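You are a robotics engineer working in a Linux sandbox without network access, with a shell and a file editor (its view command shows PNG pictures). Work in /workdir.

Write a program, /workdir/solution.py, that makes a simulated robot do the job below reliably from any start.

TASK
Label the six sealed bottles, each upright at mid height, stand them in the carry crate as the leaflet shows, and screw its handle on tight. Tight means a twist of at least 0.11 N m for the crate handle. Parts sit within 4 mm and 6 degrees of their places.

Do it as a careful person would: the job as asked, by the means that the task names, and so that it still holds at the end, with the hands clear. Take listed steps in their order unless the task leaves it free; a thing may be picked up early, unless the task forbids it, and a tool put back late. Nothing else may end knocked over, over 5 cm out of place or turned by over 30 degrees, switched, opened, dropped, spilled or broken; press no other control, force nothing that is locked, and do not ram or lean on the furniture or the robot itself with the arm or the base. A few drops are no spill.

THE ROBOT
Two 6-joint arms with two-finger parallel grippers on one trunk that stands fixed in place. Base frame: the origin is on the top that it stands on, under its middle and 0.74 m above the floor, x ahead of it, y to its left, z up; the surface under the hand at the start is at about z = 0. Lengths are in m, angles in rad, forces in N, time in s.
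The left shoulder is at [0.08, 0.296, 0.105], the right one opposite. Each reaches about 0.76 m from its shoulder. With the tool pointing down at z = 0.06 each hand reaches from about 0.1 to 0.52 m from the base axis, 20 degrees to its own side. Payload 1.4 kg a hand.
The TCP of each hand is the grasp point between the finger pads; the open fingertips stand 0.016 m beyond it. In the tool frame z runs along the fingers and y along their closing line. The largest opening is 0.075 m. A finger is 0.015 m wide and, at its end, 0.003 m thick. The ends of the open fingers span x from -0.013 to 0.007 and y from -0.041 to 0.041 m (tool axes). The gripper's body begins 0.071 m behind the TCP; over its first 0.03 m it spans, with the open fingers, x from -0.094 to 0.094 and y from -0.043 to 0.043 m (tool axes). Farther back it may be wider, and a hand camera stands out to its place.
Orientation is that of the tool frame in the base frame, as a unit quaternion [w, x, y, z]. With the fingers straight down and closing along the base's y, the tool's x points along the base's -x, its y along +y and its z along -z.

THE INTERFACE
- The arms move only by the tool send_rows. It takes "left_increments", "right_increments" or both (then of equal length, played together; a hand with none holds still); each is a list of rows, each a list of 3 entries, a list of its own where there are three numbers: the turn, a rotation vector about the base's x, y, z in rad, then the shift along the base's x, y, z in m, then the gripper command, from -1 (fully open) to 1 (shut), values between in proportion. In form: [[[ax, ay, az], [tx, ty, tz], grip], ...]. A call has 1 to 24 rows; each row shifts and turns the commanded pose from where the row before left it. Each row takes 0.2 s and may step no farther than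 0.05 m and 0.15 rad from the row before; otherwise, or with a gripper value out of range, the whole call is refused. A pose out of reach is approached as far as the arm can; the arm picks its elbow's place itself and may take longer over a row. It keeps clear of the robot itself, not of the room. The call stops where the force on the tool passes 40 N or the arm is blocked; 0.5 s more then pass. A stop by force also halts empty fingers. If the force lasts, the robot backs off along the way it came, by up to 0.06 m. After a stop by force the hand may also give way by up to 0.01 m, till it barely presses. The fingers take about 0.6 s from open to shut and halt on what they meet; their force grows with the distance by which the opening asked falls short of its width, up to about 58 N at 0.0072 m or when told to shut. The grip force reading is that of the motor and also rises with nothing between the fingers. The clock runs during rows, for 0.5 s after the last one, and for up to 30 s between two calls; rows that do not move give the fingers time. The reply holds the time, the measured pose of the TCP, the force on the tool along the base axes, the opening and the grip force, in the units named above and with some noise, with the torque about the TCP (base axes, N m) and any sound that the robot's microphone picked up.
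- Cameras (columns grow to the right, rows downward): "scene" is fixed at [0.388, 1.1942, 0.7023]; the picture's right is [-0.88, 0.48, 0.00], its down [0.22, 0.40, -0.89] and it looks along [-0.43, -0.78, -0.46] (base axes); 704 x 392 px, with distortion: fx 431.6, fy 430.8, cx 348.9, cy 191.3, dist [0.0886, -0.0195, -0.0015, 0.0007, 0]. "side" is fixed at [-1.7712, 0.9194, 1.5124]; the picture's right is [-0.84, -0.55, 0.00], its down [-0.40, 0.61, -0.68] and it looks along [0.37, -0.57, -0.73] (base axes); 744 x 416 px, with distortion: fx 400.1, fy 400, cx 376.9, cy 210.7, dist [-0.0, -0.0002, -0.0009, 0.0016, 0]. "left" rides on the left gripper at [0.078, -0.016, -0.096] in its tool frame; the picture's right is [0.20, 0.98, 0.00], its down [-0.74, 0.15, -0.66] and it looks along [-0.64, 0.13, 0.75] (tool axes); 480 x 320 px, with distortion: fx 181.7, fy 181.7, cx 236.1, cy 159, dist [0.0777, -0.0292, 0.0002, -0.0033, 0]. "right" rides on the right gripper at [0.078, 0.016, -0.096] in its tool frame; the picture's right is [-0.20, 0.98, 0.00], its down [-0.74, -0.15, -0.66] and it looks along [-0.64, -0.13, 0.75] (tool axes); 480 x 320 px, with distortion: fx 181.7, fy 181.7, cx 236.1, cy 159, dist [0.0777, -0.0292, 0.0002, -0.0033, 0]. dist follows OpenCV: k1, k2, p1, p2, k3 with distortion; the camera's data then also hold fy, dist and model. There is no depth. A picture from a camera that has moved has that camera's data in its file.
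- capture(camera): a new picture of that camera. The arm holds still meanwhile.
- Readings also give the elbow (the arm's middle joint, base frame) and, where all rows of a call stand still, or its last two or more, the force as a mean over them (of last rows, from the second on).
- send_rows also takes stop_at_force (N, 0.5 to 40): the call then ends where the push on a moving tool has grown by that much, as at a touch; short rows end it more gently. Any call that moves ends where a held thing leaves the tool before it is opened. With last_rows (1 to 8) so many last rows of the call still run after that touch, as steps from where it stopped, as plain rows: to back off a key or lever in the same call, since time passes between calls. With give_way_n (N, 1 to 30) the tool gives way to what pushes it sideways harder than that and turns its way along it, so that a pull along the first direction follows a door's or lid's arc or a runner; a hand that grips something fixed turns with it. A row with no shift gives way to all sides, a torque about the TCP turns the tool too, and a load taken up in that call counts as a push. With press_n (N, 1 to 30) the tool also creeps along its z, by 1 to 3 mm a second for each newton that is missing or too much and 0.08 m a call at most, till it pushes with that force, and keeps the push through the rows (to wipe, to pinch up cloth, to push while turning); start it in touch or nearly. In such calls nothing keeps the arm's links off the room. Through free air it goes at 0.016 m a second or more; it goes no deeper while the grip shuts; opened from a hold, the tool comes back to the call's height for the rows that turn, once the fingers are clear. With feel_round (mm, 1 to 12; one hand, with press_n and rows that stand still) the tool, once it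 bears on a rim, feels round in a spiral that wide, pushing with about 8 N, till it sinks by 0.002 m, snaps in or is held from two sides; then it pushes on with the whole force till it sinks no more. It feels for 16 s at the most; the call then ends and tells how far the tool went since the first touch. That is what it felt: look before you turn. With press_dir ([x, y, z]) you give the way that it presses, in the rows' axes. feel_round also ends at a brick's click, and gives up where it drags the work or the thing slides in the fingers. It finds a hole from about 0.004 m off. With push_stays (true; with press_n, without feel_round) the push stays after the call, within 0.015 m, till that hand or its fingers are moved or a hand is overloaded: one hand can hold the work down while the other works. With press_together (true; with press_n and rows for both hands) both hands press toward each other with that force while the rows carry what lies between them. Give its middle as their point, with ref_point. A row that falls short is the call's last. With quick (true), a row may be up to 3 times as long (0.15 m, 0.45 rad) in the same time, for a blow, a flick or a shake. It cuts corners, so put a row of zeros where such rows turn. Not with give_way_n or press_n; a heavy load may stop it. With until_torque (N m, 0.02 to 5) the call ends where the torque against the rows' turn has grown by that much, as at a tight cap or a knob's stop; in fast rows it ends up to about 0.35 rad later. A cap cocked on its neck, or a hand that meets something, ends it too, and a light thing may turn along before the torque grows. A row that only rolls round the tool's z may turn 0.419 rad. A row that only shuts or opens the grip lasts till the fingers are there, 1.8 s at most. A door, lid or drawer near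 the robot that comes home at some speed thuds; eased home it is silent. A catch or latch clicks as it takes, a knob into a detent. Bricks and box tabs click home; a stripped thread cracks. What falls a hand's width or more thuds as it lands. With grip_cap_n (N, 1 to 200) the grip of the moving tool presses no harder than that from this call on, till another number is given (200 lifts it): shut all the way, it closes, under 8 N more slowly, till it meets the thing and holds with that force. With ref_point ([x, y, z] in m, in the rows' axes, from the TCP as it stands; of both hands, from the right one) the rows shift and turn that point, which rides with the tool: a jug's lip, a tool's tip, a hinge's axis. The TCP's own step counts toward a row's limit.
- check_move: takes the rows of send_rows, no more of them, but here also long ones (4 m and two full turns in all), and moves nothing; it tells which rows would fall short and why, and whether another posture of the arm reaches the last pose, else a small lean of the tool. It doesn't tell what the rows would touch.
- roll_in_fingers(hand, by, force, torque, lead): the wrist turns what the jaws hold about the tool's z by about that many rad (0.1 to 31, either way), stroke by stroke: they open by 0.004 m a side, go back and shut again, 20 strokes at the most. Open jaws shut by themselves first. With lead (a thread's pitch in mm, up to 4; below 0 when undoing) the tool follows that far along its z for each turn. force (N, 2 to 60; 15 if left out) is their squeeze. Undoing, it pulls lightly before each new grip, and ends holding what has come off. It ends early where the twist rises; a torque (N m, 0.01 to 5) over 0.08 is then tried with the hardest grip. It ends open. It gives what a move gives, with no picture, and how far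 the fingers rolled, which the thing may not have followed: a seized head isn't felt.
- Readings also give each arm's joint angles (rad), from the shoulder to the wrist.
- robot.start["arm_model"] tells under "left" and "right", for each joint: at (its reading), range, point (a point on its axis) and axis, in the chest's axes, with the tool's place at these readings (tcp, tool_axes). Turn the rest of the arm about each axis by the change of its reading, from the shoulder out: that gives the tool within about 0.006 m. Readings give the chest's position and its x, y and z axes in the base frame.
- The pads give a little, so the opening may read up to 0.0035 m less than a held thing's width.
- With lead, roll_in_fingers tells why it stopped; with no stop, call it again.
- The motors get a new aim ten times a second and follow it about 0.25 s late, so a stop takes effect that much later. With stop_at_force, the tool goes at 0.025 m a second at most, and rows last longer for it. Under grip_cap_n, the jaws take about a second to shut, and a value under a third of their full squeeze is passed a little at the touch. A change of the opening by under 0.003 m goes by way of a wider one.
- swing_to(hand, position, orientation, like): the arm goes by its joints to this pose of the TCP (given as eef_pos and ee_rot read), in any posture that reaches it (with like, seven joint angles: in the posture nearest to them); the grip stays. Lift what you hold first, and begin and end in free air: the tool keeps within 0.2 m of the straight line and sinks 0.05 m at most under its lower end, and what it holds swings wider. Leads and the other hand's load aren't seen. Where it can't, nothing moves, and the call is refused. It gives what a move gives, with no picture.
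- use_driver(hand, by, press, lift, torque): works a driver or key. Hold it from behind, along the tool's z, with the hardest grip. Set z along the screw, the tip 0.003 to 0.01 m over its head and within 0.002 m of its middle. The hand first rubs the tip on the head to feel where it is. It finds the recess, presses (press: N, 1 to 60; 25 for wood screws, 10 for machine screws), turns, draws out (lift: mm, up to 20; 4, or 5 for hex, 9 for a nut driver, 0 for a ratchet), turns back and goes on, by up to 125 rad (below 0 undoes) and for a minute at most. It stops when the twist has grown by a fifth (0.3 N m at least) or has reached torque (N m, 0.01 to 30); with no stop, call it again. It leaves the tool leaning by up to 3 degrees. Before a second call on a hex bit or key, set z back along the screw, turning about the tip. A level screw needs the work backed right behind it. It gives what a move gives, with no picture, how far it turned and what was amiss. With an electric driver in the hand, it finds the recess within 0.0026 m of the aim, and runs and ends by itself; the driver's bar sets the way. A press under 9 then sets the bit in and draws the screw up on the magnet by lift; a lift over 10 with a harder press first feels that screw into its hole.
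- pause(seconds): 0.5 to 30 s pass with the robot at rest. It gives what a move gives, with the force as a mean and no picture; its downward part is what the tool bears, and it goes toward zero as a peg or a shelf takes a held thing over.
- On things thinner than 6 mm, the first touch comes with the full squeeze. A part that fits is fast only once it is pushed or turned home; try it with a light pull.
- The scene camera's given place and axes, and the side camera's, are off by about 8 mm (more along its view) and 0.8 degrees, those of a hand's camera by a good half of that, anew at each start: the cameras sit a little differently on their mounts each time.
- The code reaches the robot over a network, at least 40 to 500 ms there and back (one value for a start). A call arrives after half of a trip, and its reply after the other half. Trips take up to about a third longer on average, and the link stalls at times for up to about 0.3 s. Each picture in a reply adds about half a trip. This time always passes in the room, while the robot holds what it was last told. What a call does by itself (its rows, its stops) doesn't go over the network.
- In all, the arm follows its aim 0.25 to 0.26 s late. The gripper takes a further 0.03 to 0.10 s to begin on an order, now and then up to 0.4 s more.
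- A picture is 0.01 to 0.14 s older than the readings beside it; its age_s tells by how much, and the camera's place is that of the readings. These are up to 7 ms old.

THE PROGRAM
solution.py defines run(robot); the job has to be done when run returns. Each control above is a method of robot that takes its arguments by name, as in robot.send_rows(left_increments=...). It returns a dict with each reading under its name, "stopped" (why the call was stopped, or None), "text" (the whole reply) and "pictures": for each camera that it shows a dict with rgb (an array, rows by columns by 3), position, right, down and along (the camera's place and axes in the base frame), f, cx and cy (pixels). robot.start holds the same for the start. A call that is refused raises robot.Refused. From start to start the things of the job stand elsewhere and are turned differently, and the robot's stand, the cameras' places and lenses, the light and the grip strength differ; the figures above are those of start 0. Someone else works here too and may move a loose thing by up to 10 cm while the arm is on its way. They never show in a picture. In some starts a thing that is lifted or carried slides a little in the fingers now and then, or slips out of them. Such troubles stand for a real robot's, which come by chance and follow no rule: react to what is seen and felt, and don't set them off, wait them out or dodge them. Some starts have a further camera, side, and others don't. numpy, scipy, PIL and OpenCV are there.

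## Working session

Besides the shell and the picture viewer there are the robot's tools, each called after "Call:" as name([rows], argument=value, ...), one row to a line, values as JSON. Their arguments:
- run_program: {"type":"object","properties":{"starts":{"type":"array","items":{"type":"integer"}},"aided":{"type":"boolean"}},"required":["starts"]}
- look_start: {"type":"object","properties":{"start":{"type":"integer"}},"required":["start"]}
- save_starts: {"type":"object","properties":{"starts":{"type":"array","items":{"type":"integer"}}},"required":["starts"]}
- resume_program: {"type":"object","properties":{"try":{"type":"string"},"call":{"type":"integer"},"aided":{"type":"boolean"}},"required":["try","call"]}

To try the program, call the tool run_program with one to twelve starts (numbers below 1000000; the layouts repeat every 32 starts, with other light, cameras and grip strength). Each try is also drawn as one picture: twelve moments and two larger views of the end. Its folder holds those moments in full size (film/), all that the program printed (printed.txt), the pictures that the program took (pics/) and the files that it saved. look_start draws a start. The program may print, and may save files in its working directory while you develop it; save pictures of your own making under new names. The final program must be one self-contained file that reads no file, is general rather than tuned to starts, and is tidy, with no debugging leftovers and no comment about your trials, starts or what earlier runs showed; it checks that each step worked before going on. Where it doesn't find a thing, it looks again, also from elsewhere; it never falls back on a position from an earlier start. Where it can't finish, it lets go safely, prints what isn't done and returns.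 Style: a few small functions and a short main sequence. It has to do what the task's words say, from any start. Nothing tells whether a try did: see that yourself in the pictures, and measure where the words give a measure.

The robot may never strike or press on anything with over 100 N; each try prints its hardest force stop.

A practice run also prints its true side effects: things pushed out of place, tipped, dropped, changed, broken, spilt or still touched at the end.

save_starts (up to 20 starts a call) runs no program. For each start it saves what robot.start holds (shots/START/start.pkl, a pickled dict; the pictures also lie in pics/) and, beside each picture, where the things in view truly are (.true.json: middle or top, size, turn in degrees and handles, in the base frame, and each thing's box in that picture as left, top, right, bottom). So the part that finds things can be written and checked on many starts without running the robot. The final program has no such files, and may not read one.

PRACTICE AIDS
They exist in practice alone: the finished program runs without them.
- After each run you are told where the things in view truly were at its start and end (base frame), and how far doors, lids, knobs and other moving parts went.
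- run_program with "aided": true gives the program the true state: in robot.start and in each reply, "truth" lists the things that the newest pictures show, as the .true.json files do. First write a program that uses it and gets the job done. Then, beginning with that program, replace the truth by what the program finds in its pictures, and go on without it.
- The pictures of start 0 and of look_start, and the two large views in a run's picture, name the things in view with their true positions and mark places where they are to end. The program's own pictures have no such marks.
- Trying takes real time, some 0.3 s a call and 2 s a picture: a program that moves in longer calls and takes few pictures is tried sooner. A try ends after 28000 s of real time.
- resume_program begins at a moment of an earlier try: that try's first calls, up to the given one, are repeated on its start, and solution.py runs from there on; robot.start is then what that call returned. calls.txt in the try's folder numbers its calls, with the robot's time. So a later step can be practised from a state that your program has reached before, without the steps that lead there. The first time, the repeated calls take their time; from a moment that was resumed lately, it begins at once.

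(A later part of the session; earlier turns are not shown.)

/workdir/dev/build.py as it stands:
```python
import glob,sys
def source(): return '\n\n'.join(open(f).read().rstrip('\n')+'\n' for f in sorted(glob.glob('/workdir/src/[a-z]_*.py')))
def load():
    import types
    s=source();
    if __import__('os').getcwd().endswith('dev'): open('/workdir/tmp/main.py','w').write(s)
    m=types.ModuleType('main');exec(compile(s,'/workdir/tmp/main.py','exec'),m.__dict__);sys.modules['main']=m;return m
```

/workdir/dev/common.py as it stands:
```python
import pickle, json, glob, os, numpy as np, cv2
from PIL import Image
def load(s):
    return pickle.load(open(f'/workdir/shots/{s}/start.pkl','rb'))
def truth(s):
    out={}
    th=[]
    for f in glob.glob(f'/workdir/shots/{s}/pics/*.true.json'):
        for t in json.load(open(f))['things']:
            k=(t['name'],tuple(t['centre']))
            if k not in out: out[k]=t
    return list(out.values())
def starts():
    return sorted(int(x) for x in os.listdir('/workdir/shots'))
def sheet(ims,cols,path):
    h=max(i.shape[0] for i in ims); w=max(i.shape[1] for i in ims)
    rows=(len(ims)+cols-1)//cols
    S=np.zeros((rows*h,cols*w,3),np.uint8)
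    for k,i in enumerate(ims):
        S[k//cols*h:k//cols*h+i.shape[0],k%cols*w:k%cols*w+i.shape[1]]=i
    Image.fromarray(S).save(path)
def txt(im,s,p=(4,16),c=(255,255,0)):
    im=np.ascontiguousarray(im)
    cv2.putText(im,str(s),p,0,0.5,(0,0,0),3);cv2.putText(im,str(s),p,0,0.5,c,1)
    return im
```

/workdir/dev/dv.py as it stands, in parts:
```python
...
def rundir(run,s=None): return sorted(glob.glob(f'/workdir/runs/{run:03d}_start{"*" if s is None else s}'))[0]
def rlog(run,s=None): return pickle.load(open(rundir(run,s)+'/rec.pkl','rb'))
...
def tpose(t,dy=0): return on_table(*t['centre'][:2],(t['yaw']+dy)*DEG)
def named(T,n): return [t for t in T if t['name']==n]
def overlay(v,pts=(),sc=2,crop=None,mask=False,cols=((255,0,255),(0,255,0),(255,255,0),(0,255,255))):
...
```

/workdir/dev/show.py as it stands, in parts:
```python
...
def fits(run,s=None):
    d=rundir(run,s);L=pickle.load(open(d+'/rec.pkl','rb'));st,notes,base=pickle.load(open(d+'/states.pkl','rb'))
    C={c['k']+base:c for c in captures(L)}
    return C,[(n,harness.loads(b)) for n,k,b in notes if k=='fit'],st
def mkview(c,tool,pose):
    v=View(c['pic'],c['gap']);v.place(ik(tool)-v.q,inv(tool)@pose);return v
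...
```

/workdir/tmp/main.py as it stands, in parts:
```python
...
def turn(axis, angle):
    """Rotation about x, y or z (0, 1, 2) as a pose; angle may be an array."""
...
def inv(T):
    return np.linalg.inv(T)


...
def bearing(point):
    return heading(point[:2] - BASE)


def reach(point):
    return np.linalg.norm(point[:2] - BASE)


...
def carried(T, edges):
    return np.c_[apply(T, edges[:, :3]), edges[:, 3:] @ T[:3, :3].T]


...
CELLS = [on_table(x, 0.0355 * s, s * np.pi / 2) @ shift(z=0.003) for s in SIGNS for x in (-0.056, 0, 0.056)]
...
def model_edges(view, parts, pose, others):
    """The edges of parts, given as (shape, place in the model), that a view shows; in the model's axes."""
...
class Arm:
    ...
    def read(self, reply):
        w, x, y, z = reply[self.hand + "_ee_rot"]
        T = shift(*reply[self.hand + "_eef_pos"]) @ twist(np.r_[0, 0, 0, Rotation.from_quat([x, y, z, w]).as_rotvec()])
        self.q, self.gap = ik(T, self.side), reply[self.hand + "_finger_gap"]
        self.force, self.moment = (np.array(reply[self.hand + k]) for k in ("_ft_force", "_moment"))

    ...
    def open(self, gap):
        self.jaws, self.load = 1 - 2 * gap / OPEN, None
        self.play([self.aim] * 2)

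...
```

```bash
cd /workdir; cat > dev/ctx.sh <<'EOF'
#!/bin/bash
# ctx.sh run start [lines before]: the lines before each setback
grep -v "views 19" /workdir/runs/$(printf %03d $1)_start$2/log.txt | cut -c1-160 | grep -B${3:-5} "setback"
EOF
chmod +x dev/ctx.sh; for s in 100002 200004; do echo "== $s"; dev/ctx.sh 36 $s 13 | head -62; done
```

```text
== 100002
[67 t130] put_in_crate
   69 load [-2.2  1.2 -1.7] [-0.4 -0.1  0. ] err [2.  3.7] z 153.0 tilt 3 yaw 1.5/-68.0
   69 fit crate views 1 move [-1.2  1.5  0.1] rot [ 0.1 -0.1  0. ] hits 0.59 err [1.2 2.8] z 31.0 tilt 0 yaw 91.4/-88.0
      tint white 0.38
   73 settle [ 15.4   1.2 -11.7] [-0.4 -1.5  0.3] pitch 22
   77 settle [ 0.7 -0.2  0.5] [-0.1 -0.2 -0.1] pitch 22
   80 settle [-0.3 -0.1  0.4] [-0.   0.1  0. ] pitch 22
   83 settle [-0.2 -0.2 -0.8] [-0.   0.1  0.2] pitch 22
   87 settle [ 0.2 -0.1 -0.7] [-0.2  0.  -0.3] pitch 22
   90 settle [-0.5  0.2  0.5] [0.1 0.2 0.1] pitch 22
   95 settle [-0.7  0.6 -0.8] [0.  0.1 0.1] pitch 22
   100 settle [-0.5 -0.2  0.6] [ 0.1  0.2 -0.1] pitch 22
   105 settle [ 0.2 -1.1  0.6] [ 0.1 -0.  -0.1] pitch 22
   107 PRINT setback: the bottle does not go into its cell
--
[235 t501] put_in_crate
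   237 load [-4.5  0.6  0.4] [-0.2 -1.7  0. ] err [4.9 1. ] z 154.0 tilt 3 yaw -176.9/-64.0
   237 fit crate views 1 move [-0.2 -0.5  0.7] rot [ 0.  -0.  -0.6] hits 0.47 err [ 2.5 -1.5] z 31.0 tilt 0 yaw 91.9/-88.0
      tint white 0.56
   241 settle [-0.4  0.   0. ] [0.  0.2 0.1] pitch 15
   245 settle [ 0.8 -0.5  0.3] [-0.  -0.  -0.2] pitch 15
   250 settle [0.3 0.7 0.7] [ 0.1 -0.2 -0.1] pitch 15
   253 settle [ 0.5  0.2 -0.2] [0.  0.1 0.2] pitch 15
   256 settle [-0.3 -0.4 -0.2] [-0.1 -0.1  0. ] pitch 15
   261 settle [0.5 0.4 0.2] [0.  0.1 0. ] pitch 15
   266 settle [-0.1  0.2 -0.4] [-0.   0.1 -0.1] pitch 15
   271 settle [-0.7  0.5 -0.8] [-0.1  0.3  0.3] pitch 15
   276 settle [ 1.   0.7 -1.4] [-0.   0.2  0.2] pitch 15
   278 PRINT setback: the bottle does not go into its cell
--
[350 t752] stand_down r 0.32 az 46
   355 settle [ 0.2 -0.6 -1.3] [ 0.   0.1 -0.1] pitch 20
   359 fit bottle views 1 move [ 4.8 -1.1 -0.5] rot [-0.   0.1 -0. ] hits 0.51 err [-1.4 -3. ] z 79.0 tilt 0 yaw 175.1/-68.0
      tint dark 0.77
[359 t773] pick_up
   361 fit bottle views 1 move [3.2 2.3 0.7] rot [-0.2  0.   0. ] hits 0.56 err [ 1.7 -0.6] z 79.0 tilt 0 yaw 175.1/-68.0
      tint dark 0.35
   363 settle [-0.8 -0.3  0.3] [ 0.   0.1 -0.1] pitch 15
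   365 gap 31.9
[366 t789] put_in_crate
   369 load [-1.7 -0.1  0.4] [ 0.1 -0.7 -0. ] err [-0.1 -2.6] z 148.0 tilt 3 yaw -178.0/-61.0
   369 fit crate views 1 move [ 3.   3.8 -1.2] rot [ 0.  -0.   2.1] hits 0.40 err [4.3 1.9] z 31.0 tilt 0 yaw 93.7/-88.0
      tint white 0.16
   369 PRINT setback: a thing is not where it was
--
[442 t936] stand_down r 0.40 az 64
   445 settle [-0.4 -1.1  0.5] [ 0.   0.2 -0.4] pitch 20
   449 fit bottle views 1 move [0.7 0.9 0.3] rot [-0.2 -0.  -0. ] hits 0.60 err [ 3.6 -1.6] z 79.0 tilt 0 yaw -62.9/-136.0
      tint dark 0.77
[449 t951] pick_up
   451 fit bottle views 1 move [-3.2  3.7 -1.2] rot [ 0.1  0.2 -0. ] hits 0.50 err [0.4 2. ] z 79.0 tilt 0 yaw -62.9/-136.0
      tint dark 0.77
   453 settle [ 0.7 -0.3 -0.5] [ 0.1 -0.2 -0. ] pitch 15
   455 gap 32.2
[456 t966] put_in_crate
   458 load [ 0.2  2.6 -2.9] [-0.8  0.   0. ] err [ 1.6 -1.3] z 155.0 tilt 5 yaw -177.6/109.0
   458 fit crate views 1 move [ 0.3 -2.6 -0.4] rot [ 0.  -0.   0.2] hits 0.56 err [1.2 0.3] z 31.0 tilt 0 yaw 92.3/-88.0
      tint white 0.11
   458 PRINT setback: a thing is not where it was
== 200004
   106 load [ 2.8  0.9 -2. ] [-0.2  1.5  0. ] err [-0.9  1.2] z 155.0 tilt 2 yaw 156.5/116.0
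   106 fit crate views 1 move [-0.1 -1.6 -0.4] rot [ 0.1 -0.  -0.4] hits 0.50 err [-3.2  1.1] z 31.0 tilt 0 yaw 66.2/-113.0
      tint white 0.37
   110 settle [-0.2  0.3  0.9] [ 0.   0.1 -0. ] pitch 17
[115 t241] pick_up
   117 fit bottle views 1 move [ 7.7 -0.3 -0.1] rot [ 0.1  0.1 -0. ] hits 0.49 err [6.9 4.7] z 79.0 tilt 0 yaw 0.0/93.0
      tint dark 0.67
   119 settle [0.4 0.7 0.5] [ 0.2 -0.1  0.1] pitch 40
   121 gap 30.6
[122 t257] stand_down r 0.57 az 45
   126 settle [-0.4 -0.7 -1.2] [-0.2  0.1  0.1] pitch 40
   130 fit bottle views 1 move [0.8 2.1 0.7] rot [-0. -0.  0.] hits 0.24 err [-0.2 10.9] z 79.0 tilt 0 yaw 20.7/114.0
      tint dark 0.77
   130 PRINT setback: a thing is not where it was
--
[211 t439] put_in_crate
   213 load [-2.7  0.3  0.6] [-0.1 -1.1  0. ] err [5.4 2.8] z 150.0 tilt 1 yaw 156.1/58.0
   213 fit crate views 1 move [ 2.7 -4.2  0.8] rot [-0.   0.  -0.7] hits 0.41 err [-0.1 -2.5] z 31.0 tilt 0 yaw 65.6/-113.0
      tint white 0.45
   216 settle [-0.8 -0.5 -0.2] [-0.1  0.3 -0.2] pitch 23
   219 settle [-0.2  0.1  0.1] [ 0.1 -0.1  0.3] pitch 23
   222 settle [-0.2 -0.5  0.4] [-0.1  0.1  0.1] pitch 23
   225 settle [-0.4  0.3 -0.4] [ 0.1 -0.  -0.2] pitch 23
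   228 settle [-0.  -0.2 -0.1] [ 0.  -0.   0.4] pitch 23
   231 settle [0.5 0.1 0.4] [-0.2  0.1 -0.3] pitch 23
   235 settle [ 0.  -0.5  0.2] [ 0.2 -0.4  0.1] pitch 23
   238 settle [-0.2 -0.1 -0.7] [-0.1  0.2 -0.3] pitch 23
   242 settle [ 0.5  0.3 -0.3] [-0.1 -0.  -0. ] pitch 23
   244 PRINT setback: the bottle does not go into its cell
[244 t518] let_go
[244 t518] stand_down r 0.28 az 61
   247 settle [-0.7  0.6  0.6] [ 0.  -0.1 -0.2] pitch 23
   251 fit bottle views 1 move [-3.3 13.   0.2] rot [-0.2  0.1  0. ] hits 0.46 err [-1.7 -6. ] z 79.0 tilt 0 yaw 70.8/-29.0
      tint dark 0.24
   251 PRINT setback: a thing is not where it was
--
[299 t618] put_in_crate
   302 load [-1.3 -0.4 -0.9] [ 0.2 -0.3 -0. ] err [0.5 2.6] z 152.0 tilt 2 yaw 156.0/128.0
   302 fit crate views 1 move [-1.3  1.1  0.6] rot [ 0.1 -0.  -0.3] hits 0.46 err [-2.2 -1.8] z 31.0 tilt 0 yaw 66.2/-113.0
      tint white 0.45
   306 settle [-0.1  0.3  0.3] [ 0.  -0.3  0.1] pitch 15
   312 settle [ 0.1 -0.2 -0.2] [ 0.   0.1 -0.1] pitch 15
   315 settle [ 0.8 -0.5 -0. ] [-0.1 -0.2 -0.2] pitch 15
   318 settle [-0.4  0.5  0.5] [-0.1 -0.1  0. ] pitch 15
   323 settle [-0.1 -0.2  1.3] [-0.1  0.   0.2] pitch 15
   326 settle [-0.  -0.1 -0.6] [-0.  -0.2  0. ] pitch 15
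   331 settle [-0.6 -0.7  0.3] [-0.1  0.1 -0.1] pitch 15
   335 settle [-0.2 -0.5 -0.7] [ 0.  -0.2  0. ] pitch 15
   339 settle [-0.2  0.1 -0.1] [-0.2  0.1  0. ] pitch 15
   341 PRINT setback: the bottle does not go into its cell
[341 t724] let_go
[341 t724] stand_down r 0.24 az -67
   344 settle [-0.6  0.6  0.6] [-0.3  0.3 -0.1] pitch 15
   348 fit bottle views 1 move [ 0.8  8.8 -1. ] rot [-0.  0. -0.] hits 0.26 err [ 17.3 -16.1] z 79.0 tilt 0 yaw 61.7/32.0
      tint dark 0.00
   348 PRINT setback: a thing is not where it was
--
[430 t898] put_in_crate
   432 load [ 3.4  2.1 -2.9] [-0.6  1.7  0. ] err [-0.2  4.7] z 149.0 tilt 1 yaw 157.5/149.0
   432 fit crate views 1 move [1.  2.  0.6] rot [ 0.1 -0.  -0.8] hits 0.49 err [-1.8  4. ] z 31.0 tilt 0 yaw 66.6/-113.0
      tint white 0.43
   435 settle [ 0.3 -0.1 -0.3] [ 0.1 -0.1 -0.2] pitch 17
```

```bash
cd /workdir; for s in 200005 200006 100007; do echo "== $s"; dev/ctx.sh 36 $s 5 | head -34; done
```

```text
== 200005
   95 settle [ 0.6 -0.1  0.3] [ 0.1 -0.4  0. ] pitch 25
   100 settle [-0.7 -0.3  0.8] [-0.1 -0.1  0.3] pitch 25
   105 settle [2.  1.  1.3] [ 0.3 -0.7 -0.1] pitch 24
   110 settle [-0.7 -0.3  0.2] [-0.3  0.2  0. ] pitch 25
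   115 settle [-1.8 -0.9  1.9] [-0.1  0.2 -0.1] pitch 24
   117 PRINT setback: the bottle does not go into its cell
[117 t260] let_go
[117 t260] stand_down r 0.25 az 26
   120 settle [0.7 0.3 0.5] [-0.2  0.1  0.1] pitch 23
   124 fit bottle views 1 move [20.3  8.1  0.1] rot [-0. -0. -0.] hits 0.15 err [56.5 16.4] z 79.0 tilt 0 yaw 65.7/-151.0
      tint dark 0.00
   124 PRINT setback: a thing is not where it was
--
   198 settle [-0.3  0.6 -1.1] [ 0.4  0.3 -0.1] pitch 24
   203 settle [ 0.8 -0.3 -0.8] [0.1 0.  0.2] pitch 24
   208 settle [0.4 1.6 1.6] [ 0.2 -0.3  0.2] pitch 24
   213 settle [-1.1  0.7  1.2] [ 0.2  0.2 -0.1] pitch 24
   218 settle [-0.2 -1.4  1.4] [-0.3 -0.5  0. ] pitch 23
   220 PRINT setback: the bottle does not go into its cell
--
   388 gap 31.9
[389 t855] put_in_crate
   391 load [ 0.4  1.6 -0.1] [-0.6 -0.2  0. ] err [ 4.6 -2.2] z 154.0 tilt 2 yaw 173.8/142.0
   391 fit crate views 1 move [ 1.  -1.2 -0.6] rot [-0.1  0.   0.4] hits 0.51 err [ 4.7 -4.8] z 31.0 tilt 0 yaw 83.4/-97.0
      tint white 0.21
   391 PRINT setback: a thing is not where it was
--
   394 settle [-0.4  0.5 -0.9] [-0.1  0.4  0.2] pitch 24
   398 fit bottle views 1 move [ 0.1 -0.1 -2.7] rot [ 0.1 -0.1  0. ] hits 0.60 err [ 5.5 -1.2] z 79.0 tilt 0 yaw -142.5/-174.0
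      tint dark 0.76
[398 t874] survey
   offsets [-0.7 -0.9  0.6 -1.1 -1.2  0.3] mount [ 4.8 -3.1  5.5]
   437 PRINT setback: only 5 bottles are to be seen
== 200006
   67 gap 31.8
[68 t148] put_in_crate
   71 load [ 7.8  1.  -0.5] [-0.4  2.2  0. ] err [12.1  4.3] z 150.0 tilt 4 yaw 21.0/162.0
   71 fit crate views 1 move [-0.6  1.3  0.3] rot [-0.2  0.  -0.2] hits 0.67 err [9.8 2.1] z 31.0 tilt 0 yaw 111.2/111.0
      tint white 0.23
   71 PRINT setback: a thing is not where it was
[71 t156] let_go
[71 t156] stand_down r 0.25 az 64
   74 settle [ 0.8 -0.1 -0.3] [0.  0.1 0. ] pitch 17
   78 fit bottle views 1 move [-1.1  3.1 -1.3] rot [-0.4  0.1 -0. ] hits 0.50 err [13.9  3.8] z 79.0 tilt 0 yaw -28.9/113.0
      tint dark 0.17
   78 PRINT setback: a thing is not where it was
[80 t175] survey
   offsets [-0.7 -3.5  3.4 -4.4 -0.8  2.5] mount [-9.3 -1.2  7.7]
[119 t221] pick_up
   121 fit bottle views 1 move [16.6  9.2  0.3] rot [-0.1 -0.   0. ] hits 0.39 err [20.4 -0.6] z 79.0 tilt 0 yaw 0.0/40.0
      tint dark 0.77
   121 PRINT setback: out of reach
--
left_ee_rot: [0.13, 0.435, 0.891, -0.03]
left_ft_force: [-3.3, 1.5, -1.4]
left_moment: [-0.19, 0.01, -0.01]
left_finger_gap: 0.032
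left_gripper_forc
   189 PRINT setback: stopped in row 1 (left hand): the force on the tool passed its limit at 40 N (the readings are from after the stop); the commanded pose is
[189 t405] let_go
[189 t405] stand_down r 0.28 az -59
   192 settle [-0.3  0.3 -0.4] [0.3 0.1 0.1] pitch 14
   196 fit bottle views 1 move [-1.   0.6  0.4] rot [0. 0. 0.] hits 0.24 err [ 26.  -23.7] z 79.0 tilt 0 yaw -8.8/106.0
      tint dark 0.22
   196 PRINT setback: a thing is not where it was
[198 t424] survey
   offsets [-0.7 -2.7  2.8 -4.3 -0.6  2.7] mount [-9.3 -1.4  7.7]
   237 PRINT setback: only 5 bottles are to be seen
== 100007
   173 gap 31.8
[174 t404] put_in_crate
   176 load [-3.  -0.4  1.9] [ 0.2 -1.9 -0. ] err [ 7.7 -2.1] z 153.0 tilt 3 yaw 98.7/-175.0
   176 fit crate views 1 move [0.5 1.7 0.2] rot [0.  0.  0.3] hits 0.50 err [ 7.7 -3.4] z 31.0 tilt 0 yaw 9.3/-169.0
      tint white 0.10
   176 PRINT setback: a thing is not where it was
--
   229 gap 31.9
[230 t518] put_in_crate
   232 load [-2.7 -0.7  3.8] [ 0.3 -1.2 -0. ] err [10.7 -5.1] z 141.0 tilt 1 yaw 100.2/-173.0
   232 fit crate views 1 move [11.   0.9 -0.1] rot [-0.   0.  -1.6] hits 0.32 err [19.5 -2.5] z 31.0 tilt 0 yaw 7.9/-169.0
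      tint white 0.04
   232 PRINT setback: a thing is not where it was
--
   286 gap 32.0
[287 t637] put_in_crate
   289 load [-3.   0.1  2.1] [ 0.  -1.2 -0. ] err [10.3 -6. ] z 144.0 tilt 3 yaw 100.5/-173.0
   289 fit crate views 1 move [ 4.1 -1.1  0. ] rot [-0.   0.  -1.4] hits 0.40 err [12.5 -4.4] z 31.0 tilt 0 yaw 8.4/-169.0
      tint white 0.04
   289 PRINT setback: a thing is not where it was
--
   342 gap 32.0
[343 t751] put_in_crate
   345 load [-3.6  0.   2.3] [ 0.  -1.1 -0. ] err [10.  -5.7] z 141.0 tilt 3 yaw 99.9/-173.0
   345 fit crate views 1 move [5.7 1.5 0. ] rot [-0.  -0.  -1.4] hits 0.31 err [14.4 -3.1] z 31.0 tilt 0 yaw 7.7/-169.0
      tint white 0.05
   345 PRINT setback: a thing is not where it was
```

```bash
cd /workdir/dev; python - <<'EOF'
from dv import *
L=rlog(36,100002)
for k in range(66,86):
    n,kw,r=L[k];T=r.get('truth')
    b=[t for t in (T or []) if t['name']=='sealed bottle' and t['centre'][2]>.09]
    print(k,n,len(kw.get('left_increments',[])),list(r.get('pictures',{})),None if T is None else len(T),[(t['centre'],t.get('tilt')) for t in b], np.round(1000*np.array(r.get('left_eef_pos',[0])),1),r.get('left_ft_force'))
print([t for t in L[69][2]['truth'] if t['name'] in('sealed bottle','carry crate')][:2])
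EOF
SC=1.6 python show.py 36 100002 69 237 369 458
```

```text
66 send_rows 3 [] 16 [] [215.2 744.9 146.1] [0.1, 3.6, 2.5]
67 send_rows 3 [] 16 [([0.214, 0.739, 0.091], 0)] [215.9 743.1 159.3] [0.4, 2.5, -1.3]
68 send_rows 24 [] 16 [([0.388, 0.426, 0.154], 3)] [387.1 426.9 216.2] [-2.7, -1.0, -3.4]
69 capture 0 ['left'] 16 [([0.388, 0.426, 0.153], 3)] [0] None
70 send_rows 8 [] 16 [([0.439, 0.427, 0.141], 3)] [438.2 427.3 203.8] [-5.2, -0.3, -0.7]
71 send_rows 12 [] 16 [([0.439, 0.426, 0.141], 3)] [439.  427.  203.8] [-0.5, 0.6, 1.0]
72 send_rows 12 [] 16 [([0.441, 0.427, 0.141], 3)] [441.4 427.6 203.6] [-0.1, 0.4, 6.4]
73 send_rows 12 [] 16 [([0.468, 0.425, 0.126], 4)] [465.9 429.  189.4] [-2.6, -0.1, -3.6]
74 send_rows 9 [] 16 [([0.458, 0.422, 0.126], 3)] [457.4 427.9 189. ] [-0.4, 1.0, 0.3]
75 send_rows 3 [] 16 [([0.459, 0.422, 0.129], 3)] [458.6 428.3 191.9] [-4.9, -1.4, -5.6]
76 send_rows 12 [] 16 [([0.458, 0.422, 0.132], 3)] [457.7 426.8 195.4] [0.5, 0.2, -1.6]
77 send_rows 12 [] 16 [([0.456, 0.423, 0.138], 3)] [454.3 427.6 201.6] [1.1, -0.2, -1.5]
78 send_rows 9 [] 16 [([0.456, 0.422, 0.126], 3)] [456.3 427.9 188.9] [-3.0, -0.5, -3.2]
79 send_rows 3 [] 16 [([0.451, 0.421, 0.136], 3)] [449.6 426.3 199.5] [-1.1, -0.4, -3.6]
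80 send_rows 12 [] 16 [([0.448, 0.423, 0.138], 3)] [447.3 427.6 201.5] [2.0, -0.1, -2.4]
81 send_rows 9 [] 16 [([0.451, 0.423, 0.126], 3)] [451.2 428.8 189. ] [-2.8, -0.8, -2.0]
82 send_rows 3 [] 16 [([0.455, 0.424, 0.136], 3)] [453.  430.  199.5] [6.4, 0.7, 0.4]
83 send_rows 12 [] 16 [([0.451, 0.425, 0.137], 3)] [450.4 430.5 200.3] [-4.8, -0.8, -6.1]
84 send_rows 9 [] 16 [([0.454, 0.426, 0.126], 3)] [454.4 431.8 189. ] [-1.4, 0.2, -2.3]
85 send_rows 3 [] 16 [([0.453, 0.425, 0.133], 3)] [452.6 428.5 196.2] [1.3, 0.9, -2.6]
[{'name': 'carry crate', 'centre': [0.424, 0.429, 0.031], 'size': [0.17, 0.128, 0.062], 'yaw': -88.0, 'tilt': 0, 'foot_top_z': [0.0, 0.062]}, {'name': 'sealed bottle', 'centre': [0.231, 0.654, 0.079], 'size': [0.05, 0.05, 0.157], 'yaw': -73.0, 'tilt': 0, 'foot_top_z': [0.0, 0.157]}]
```

View /workdir/tmp/a.png

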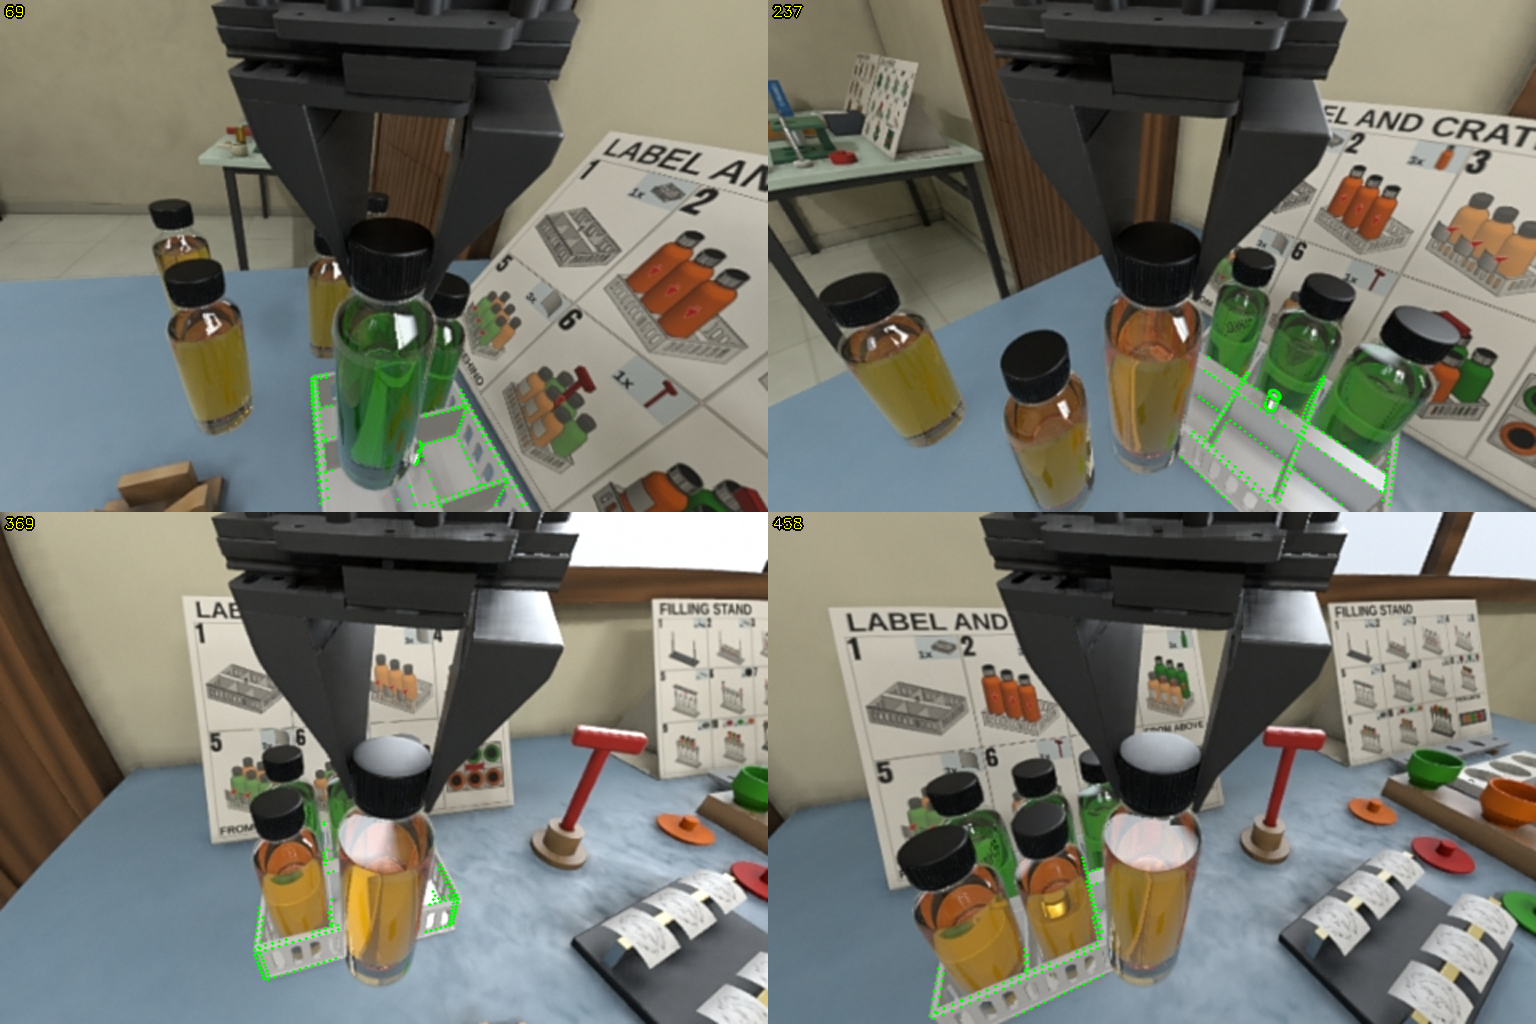

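```bash
cd /workdir/dev; cat > ins.py <<'EOF'
"""ins.py run start [call]: true place of the held bottle against its cell, per call of put_in_crate"""
from dv import *
import sys,re
def seg(run,s,name):
    d=rundir(run,s);m=[(int(a),b) for a,b in re.findall(r'^\[(\d+) t\d+\] (\w+)',open(d+'/log.txt').read(),re.M)]
    return [(a,m[i+1][0] if i+1<len(m) else 10**6) for i,(a,b) in enumerate(m) if b==name]
if __name__=='__main__':
  run=int(sys.argv[1])
  for s in sys.argv[2].split(','):
    L=rlog(run,s);crate=None
    for a,b in seg(run,s,'put_in_crate'):
        if len(sys.argv)>3 and a!=int(sys.argv[3]): continue
        out=[];end=None
        for k in range(a+1,min(b+1,len(L))):
            n,kw,r=L[k];T=r.get('truth') or []
            crate=(named(T,'carry crate') or [crate])[0]
            if n!='send_rows' or crate is None or r['left_finger_gap']>.036: continue
            p=np.array(r['left_eef_pos']);B=min(named(T,'sealed bottle'),key=lambda t:np.linalg.norm(t['centre']-p+[0,0,.07]))
            out.append((k,len(kw['left_increments']),np.array(B['centre']),B['tilt'],p,r['left_ft_force'],tpose(crate)))
        if not out: continue
        cell=min(((out[-1][-1]@c)[:3,3] for c in CELLS),key=lambda c:np.linalg.norm(c-out[len(out)*2//3][2]))
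        R=turn(2,-bearing(cell))[:3,:3]
        if len(sys.argv)>3:
            for k,nr,c,t,p,F,_ in out: print(k,nr,'mid',(1000*R@(c-cell-[0,0,.0785])).round(),'tilt',t,'tcp',(1000*R@(p-cell-[0,0,.149])).round(),'F',(R@F).round())
        else:
            hov=[o for o,nx in zip(out,out[1:]) if o[1]>=12 and nx[1]==9]
            print(s,a,'r %.2f'%reach(cell),'IN ' if out[-1][2][2]<.09 else 'out',' '.join('%d,%d,%d/t%d'%(*(1000*R@(o[2]-cell-[0,0,.0785])).round(),o[3]) for o in hov))
EOF
python ins.py 36 100002,100003,200004,200005,200006,100007
```

```text
100002 48 r 0.44 IN  -4,-3,57/t2
100002 67 r 0.42 out 6,-8,44/t4 -6,-6,57/t3 -13,-3,57/t3 -10,-2,56/t3 -10,-7,56/t3 -6,-3,57/t3 -15,-7,56/t3 -8,-10,58/t3 -12,0,58/t3
100002 160 r 0.42 IN  1,-3,52/t2
100002 194 r 0.41 IN  -73,18,72/t6 -9,0,56/t7 -6,0,56/t6 -10,1,56/t7
100002 235 r 0.37 out -6,-2,56/t1 -6,-5,57/t2 -10,-1,57/t2 -7,-1,56/t2 -10,-5,56/t2 -2,-1,56/t2 -21,-4,57/t8 -14,-7,56/t8 -16,4,56/t8
100002 332 r 0.37 IN  -5,-2,53/t1
100002 366 r 0.35 out 
100002 423 r 0.35 IN  0,0,54/t1
100002 456 r 0.34 out 
100003 50 r 0.42 IN  -1,1,57/t1
100003 85 r 0.41 IN  -12,1,56/t6
100003 103 r 0.37 IN  -6,0,58/t2
100003 136 r 0.36 IN  -6,1,57/t2
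100003 171 r 0.32 IN  -4,-2,57/t0
100003 203 r 0.30 IN  -4,0,59/t0
200004 49 r 0.41 IN  -5,-1,56/t2 -4,-3,58/t3
200004 73 r 0.38 IN  -3,0,56/t1
200004 104 r 0.36 IN  -2,1,56/t1
200004 179 r 0.35 IN  -5,1,55/t3
200004 211 r 0.32 out -58,41,68/t1 -7,-3,58/t1 -4,-4,58/t1 -10,-2,58/t1 -6,1,58/t1 -8,-5,58/t1 -2,0,58/t1 -16,-6,58/t4 -9,-7,58/t5 -13,2,58/t4
200004 299 r 0.32 out -2,-3,58/t1 -11,-11,59/t12 -17,-9,59/t12 -14,-6,59/t12 -15,-13,59/t12 -9,-7,58/t12 -20,-12,59/t12 -12,-15,58/t11 -18,-5,59/t12
200004 396 r 0.32 IN  -3,0,57/t1
200004 430 r 0.29 out -63,28,67/t1 -1,1,56/t0 -6,-5,57/t9 -12,-5,57/t10 -9,-3,58/t10 -10,-9,57/t9 -5,-3,57/t10 -13,-9,57/t10 -7,-10,57/t10 -13,-1,57/t9
200005 48 r 0.40 IN  -8,-1,56/t4
200005 68 r 0.39 out -9,-7,59/t5 -10,7,54/t12 -13,6,59/t13 -15,8,57/t11 -11,5,57/t11 -11,10,57/t11 -11,3,58/t13 -9,4,57/t11 -17,7,59/t13
200005 172 r 0.39 out -3,-3,55/t1 1,-1,59/t2 -8,-5,58/t3 -3,-3,54/t5 -6,-6,55/t4 -2,-1,56/t4 -8,-8,58/t3 -3,-6,58/t4 -7,-4,58/t5
200005 276 r 0.39 IN  -1,-1,53/t0
200005 295 r 0.38 IN  -10,-2,55/t5
200005 327 r 0.34 IN  -63,-25,74/t2 1,0,53/t1
200005 358 r 0.32 IN  1,-2,55/t2
200005 389 r 0.31 out 
200006 49 r 0.43 IN  -15,-4,54/t8
200006 68 r 0.34 out 
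200006 170 r 0.39 out -16,-13,59/t1 -12,-10,59/t2 -10,-8,59/t3
100007 49 r 0.42 IN  -8,-1,50/t5
100007 68 r 0.41 IN  -5,-4,54/t5 -4,-5,56/t5
100007 91 r 0.37 IN  -5,0,52/t3
100007 109 r 0.36 IN  0,-3,54/t3
100007 143 r 0.32 IN  -4,-3,53/t1
100007 174 r 0.30 out 
100007 230 r 0.41 out 
100007 287 r 0.41 out 
100007 343 r 0.41 out 
```

```bash
cd /workdir/dev; python ins.py 36 200004 299 | head -14; echo; python ins.py 36 100002 235 | head -16; echo;  python ins.py 36 100003 85; echo; python ins.py 36 200004 430 | head -12;  python ins.py 36 200005 68 | head -12
```

```text
300 24 mid [-53.  82. 123.] tilt 13 tcp [-62.  82. 120.] F [ 0. -0. -1.]
301 3 mid [-50.  35.  70.] tilt 2 tcp [-45.  38.  67.] F [-1.  1. -3.]
303 8 mid [-11.  -5.  54.] tilt 1 tcp [-6. -2. 49.] F [-3.  0. -4.]
304 12 mid [-6. -3. 53.] tilt 1 tcp [-0. -1. 48.] F [ 0. -0. -3.]
305 12 mid [-5. -4. 56.] tilt 1 tcp [ 0. -1. 51.] F [ 1. -0. -1.]
306 12 mid [-2. -3. 58.] tilt 1 tcp [ 1. -0. 53.] F [ 1. -0. -2.]
307 9 mid [-2. -3. 39.] tilt 2 tcp [ 1. -0. 35.] F [3. 1. 3.]
308 12 mid [ 4.  2. 36.] tilt 5 tcp [11.  7. 31.] F [ 0.  2. 12.]
309 7 mid [-11.  -5.  60.] tilt 10 tcp [ 3.  2. 54.] F [-3. -0. -6.]
310 12 mid [-11. -10.  59.] tilt 11 tcp [ 5. -1. 53.] F [ 0.  0. -2.]
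311 12 mid [-12. -11.  59.] tilt 12 tcp [ 4. -2. 53.] F [-0. -0. -3.]
312 12 mid [-11. -11.  59.] tilt 12 tcp [ 4. -2. 52.] F [ 1.  0. -2.]
313 9 mid [-14. -11.  46.] tilt 11 tcp [ 1. -2. 39.] F [1. 1. 3.]
314 3 mid [-16. -10.  59.] tilt 11 tcp [-2. -1. 52.] F [-2.  0. -5.]

236 21 mid [-61.  29.  72.] tilt 3 tcp [-58.  28.  67.] F [ 0.  0. -1.]
238 8 mid [-9. -0. 52.] tilt 1 tcp [-4. -1. 47.] F [-4.  1. -4.]
239 12 mid [-9. -2. 48.] tilt 0 tcp [-3. -2. 44.] F [-0.  0. -3.]
240 12 mid [-5. -1. 55.] tilt 1 tcp [-1. -3. 50.] F [ 1. -1. -1.]
241 12 mid [-6. -2. 56.] tilt 1 tcp [-2. -2. 51.] F [ 2. -0. -1.]
242 9 mid [-1. -3. 41.] tilt 0 tcp [ 3. -3. 36.] F [-0.  0. -2.]
243 13 mid [-2. -3. 39.] tilt 2 tcp [ 1. -3. 33.] F [-1.  0. 12.]
244 7 mid [-4. -2. 59.] tilt 1 tcp [ 2. -4. 54.] F [-6.  0. -6.]
245 12 mid [-6. -5. 57.] tilt 2 tcp [ 2. -5. 51.] F [ 1.  0. -2.]
246 9 mid [-4. -6. 44.] tilt 3 tcp [ 4. -4. 40.] F [2. 0. 3.]
247 3 mid [-10.  -4.  53.] tilt 2 tcp [-3. -4. 48.] F [-2. -1. -5.]
248 12 mid [-11.  -0.  58.] tilt 2 tcp [-4. -1. 52.] F [ 2.  0. -0.]
249 12 mid [-12.  -1.  55.] tilt 2 tcp [-5. -1. 50.] F [ 1.  0. -1.]
250 12 mid [-10.  -1.  57.] tilt 2 tcp [-4. -0. 52.] F [ 2.  0. -2.]
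251 9 mid [-9. -1. 44.] tilt 3 tcp [-2. -2. 39.] F [-1. -1.  4.]
252 3 mid [-6. -1. 53.] tilt 2 tcp [ 1. -0. 48.] F [-3.  1. -5.]

86 24 mid [-111.   -2.  188.] tilt 26 tcp [-137.   -2.  176.] F [-0. -0. -3.]
87 4 mid [-71.  -4.  74.] tilt 5 tcp [-75.  -5.  68.] F [-3.  0. -4.]
89 8 mid [-22.  -2.  50.] tilt 5 tcp [-25.  -2.  44.] F [-4. -0. -4.]
90 12 mid [-16.  -0.  48.] tilt 5 tcp [-19.  -1.  42.] F [-1. -0. -4.]
91 12 mid [-12.   1.  56.] tilt 6 tcp [-17.  -1.  49.] F [ 3. -1. -0.]
92 9 mid [-8.  1. 42.] tilt 5 tcp [-12.  -1.  36.] F [-3.  0. -4.]
93 15 mid [-2.  1.  2.] tilt 0 tcp [-1. -1. -4.] F [-1. -0. -3.]
94 1 mid [-2.  1.  2.] tilt 1 tcp [-1. -1. -4.] F [ 4. -1.  2.]

431 20 mid [-63.  28.  67.] tilt 1 tcp [-57.  32.  63.] F [-2. -1. -4.]
433 9 mid [-11.   1.  50.] tilt 2 tcp [-5.  3. 46.] F [-3. -1. -4.]
434 12 mid [-5.  1. 50.] tilt 1 tcp [ 0.  4. 46.] F [-1. -0. -3.]
435 12 mid [-1.  1. 56.] tilt 0 tcp [ 3.  4. 50.] F [ 1. -0. -2.]
436 9 mid [-2.  1. 39.] tilt 0 tcp [ 2.  4. 34.] F [ 3. -1.  3.]
437 13 mid [-1.  5. 39.] tilt 4 tcp [ 6. 11. 33.] F [-1.  0. 16.]
438 7 mid [-7. -0. 58.] tilt 8 tcp [ 5.  7. 52.] F [-2.  1. -5.]
439 12 mid [-6. -5. 57.] tilt 9 tcp [ 6.  3. 51.] F [-1.  0. -3.]
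440 9 mid [-6. -5. 44.] tilt 9 tcp [ 5.  3. 37.] F [ 1. -0.  3.]
441 3 mid [-13.  -6.  57.] tilt 9 tcp [-0.  4. 51.] F [-2. -1. -4.]
442 12 mid [-12.  -5.  57.] tilt 10 tcp [ 0.  4. 51.] F [ 1.  0. -2.]
443 9 mid [-15.  -6.  46.] tilt 9 tcp [-3.  4. 40.] F [ 1. -1.  8.]
69 24 mid [-81.   3. 123.] tilt 6 tcp [-82.   1. 119.] F [ 1. -0. -0.]
70 3 mid [-66.  -5.  72.] tilt 1 tcp [-60.  -8.  68.] F [ 1.  0. -1.]
72 8 mid [-16.  -4.  59.] tilt 2 tcp [-12.  -6.  55.] F [-5. -1. -1.]
73 12 mid [-14.  -3.  59.] tilt 1 tcp [-9. -6. 55.] F [-1.  0.  2.]
74 12 mid [-11.  -5.  59.] tilt 3 tcp [-3. -8. 54.] F [-2. -1.  1.]
75 12 mid [-9. -7. 59.] tilt 5 tcp [  0. -10.  53.] F [ 0. -0.  6.]
76 9 mid [-5. -9. 57.] tilt 8 tcp [  8. -13.  51.] F [-1. -2. 11.]
77 3 mid [-4. -8. 57.] tilt 9 tcp [  9. -13.  52.] F [ 2. -2.  4.]
78 12 mid [-1. 12. 46.] tilt 12 tcp [12.  1. 40.] F [-0. -1. -1.]
79 13 mid [-12.  14.  53.] tilt 13 tcp [ 2.  2. 47.] F [-2.  0. -5.]
80 12 mid [-10.   7.  54.] tilt 12 tcp [ 4. -4. 49.] F [ 1.  0. -2.]
81 9 mid [-7.  7. 44.] tilt 12 tcp [ 7. -4. 39.] F [-2.  0.  2.]
```

```bash
cd /workdir/dev; cat > ld.py <<'EOF'
"""ld.py run start call... : overlay of check_load, zoomed"""
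from show import *
from harness import loads
def pre(run,s,call):
    C,F,st=fits(run,s);f=[x for n,x in F if n==call][0];v=mkview(C[call],f[5],f[6]);return v,f,C[call]
if __name__=='__main__':
    ims=[]
    for a in sys.argv[2:]:
        s,call=a.split(':');v,f,c=pre(int(sys.argv[1]),s,int(call))
        shape,pose=f[4][-1];T=inv(v.tool)@pose
        E=carried(pose,model_edges(v,[(shape,np.eye(4))],pose,[]))
        ims+=[overlay(v,[],4,crop=(195,125,290,320)),txt(overlay(v,[E],4,crop=(195,125,290,320)),call)]
    sheet(ims,4,'/workdir/tmp/a.png')
EOF
python ld.py 36 200004:213 100002:237 100003:206 200004:302
```

```text
(no output)
```

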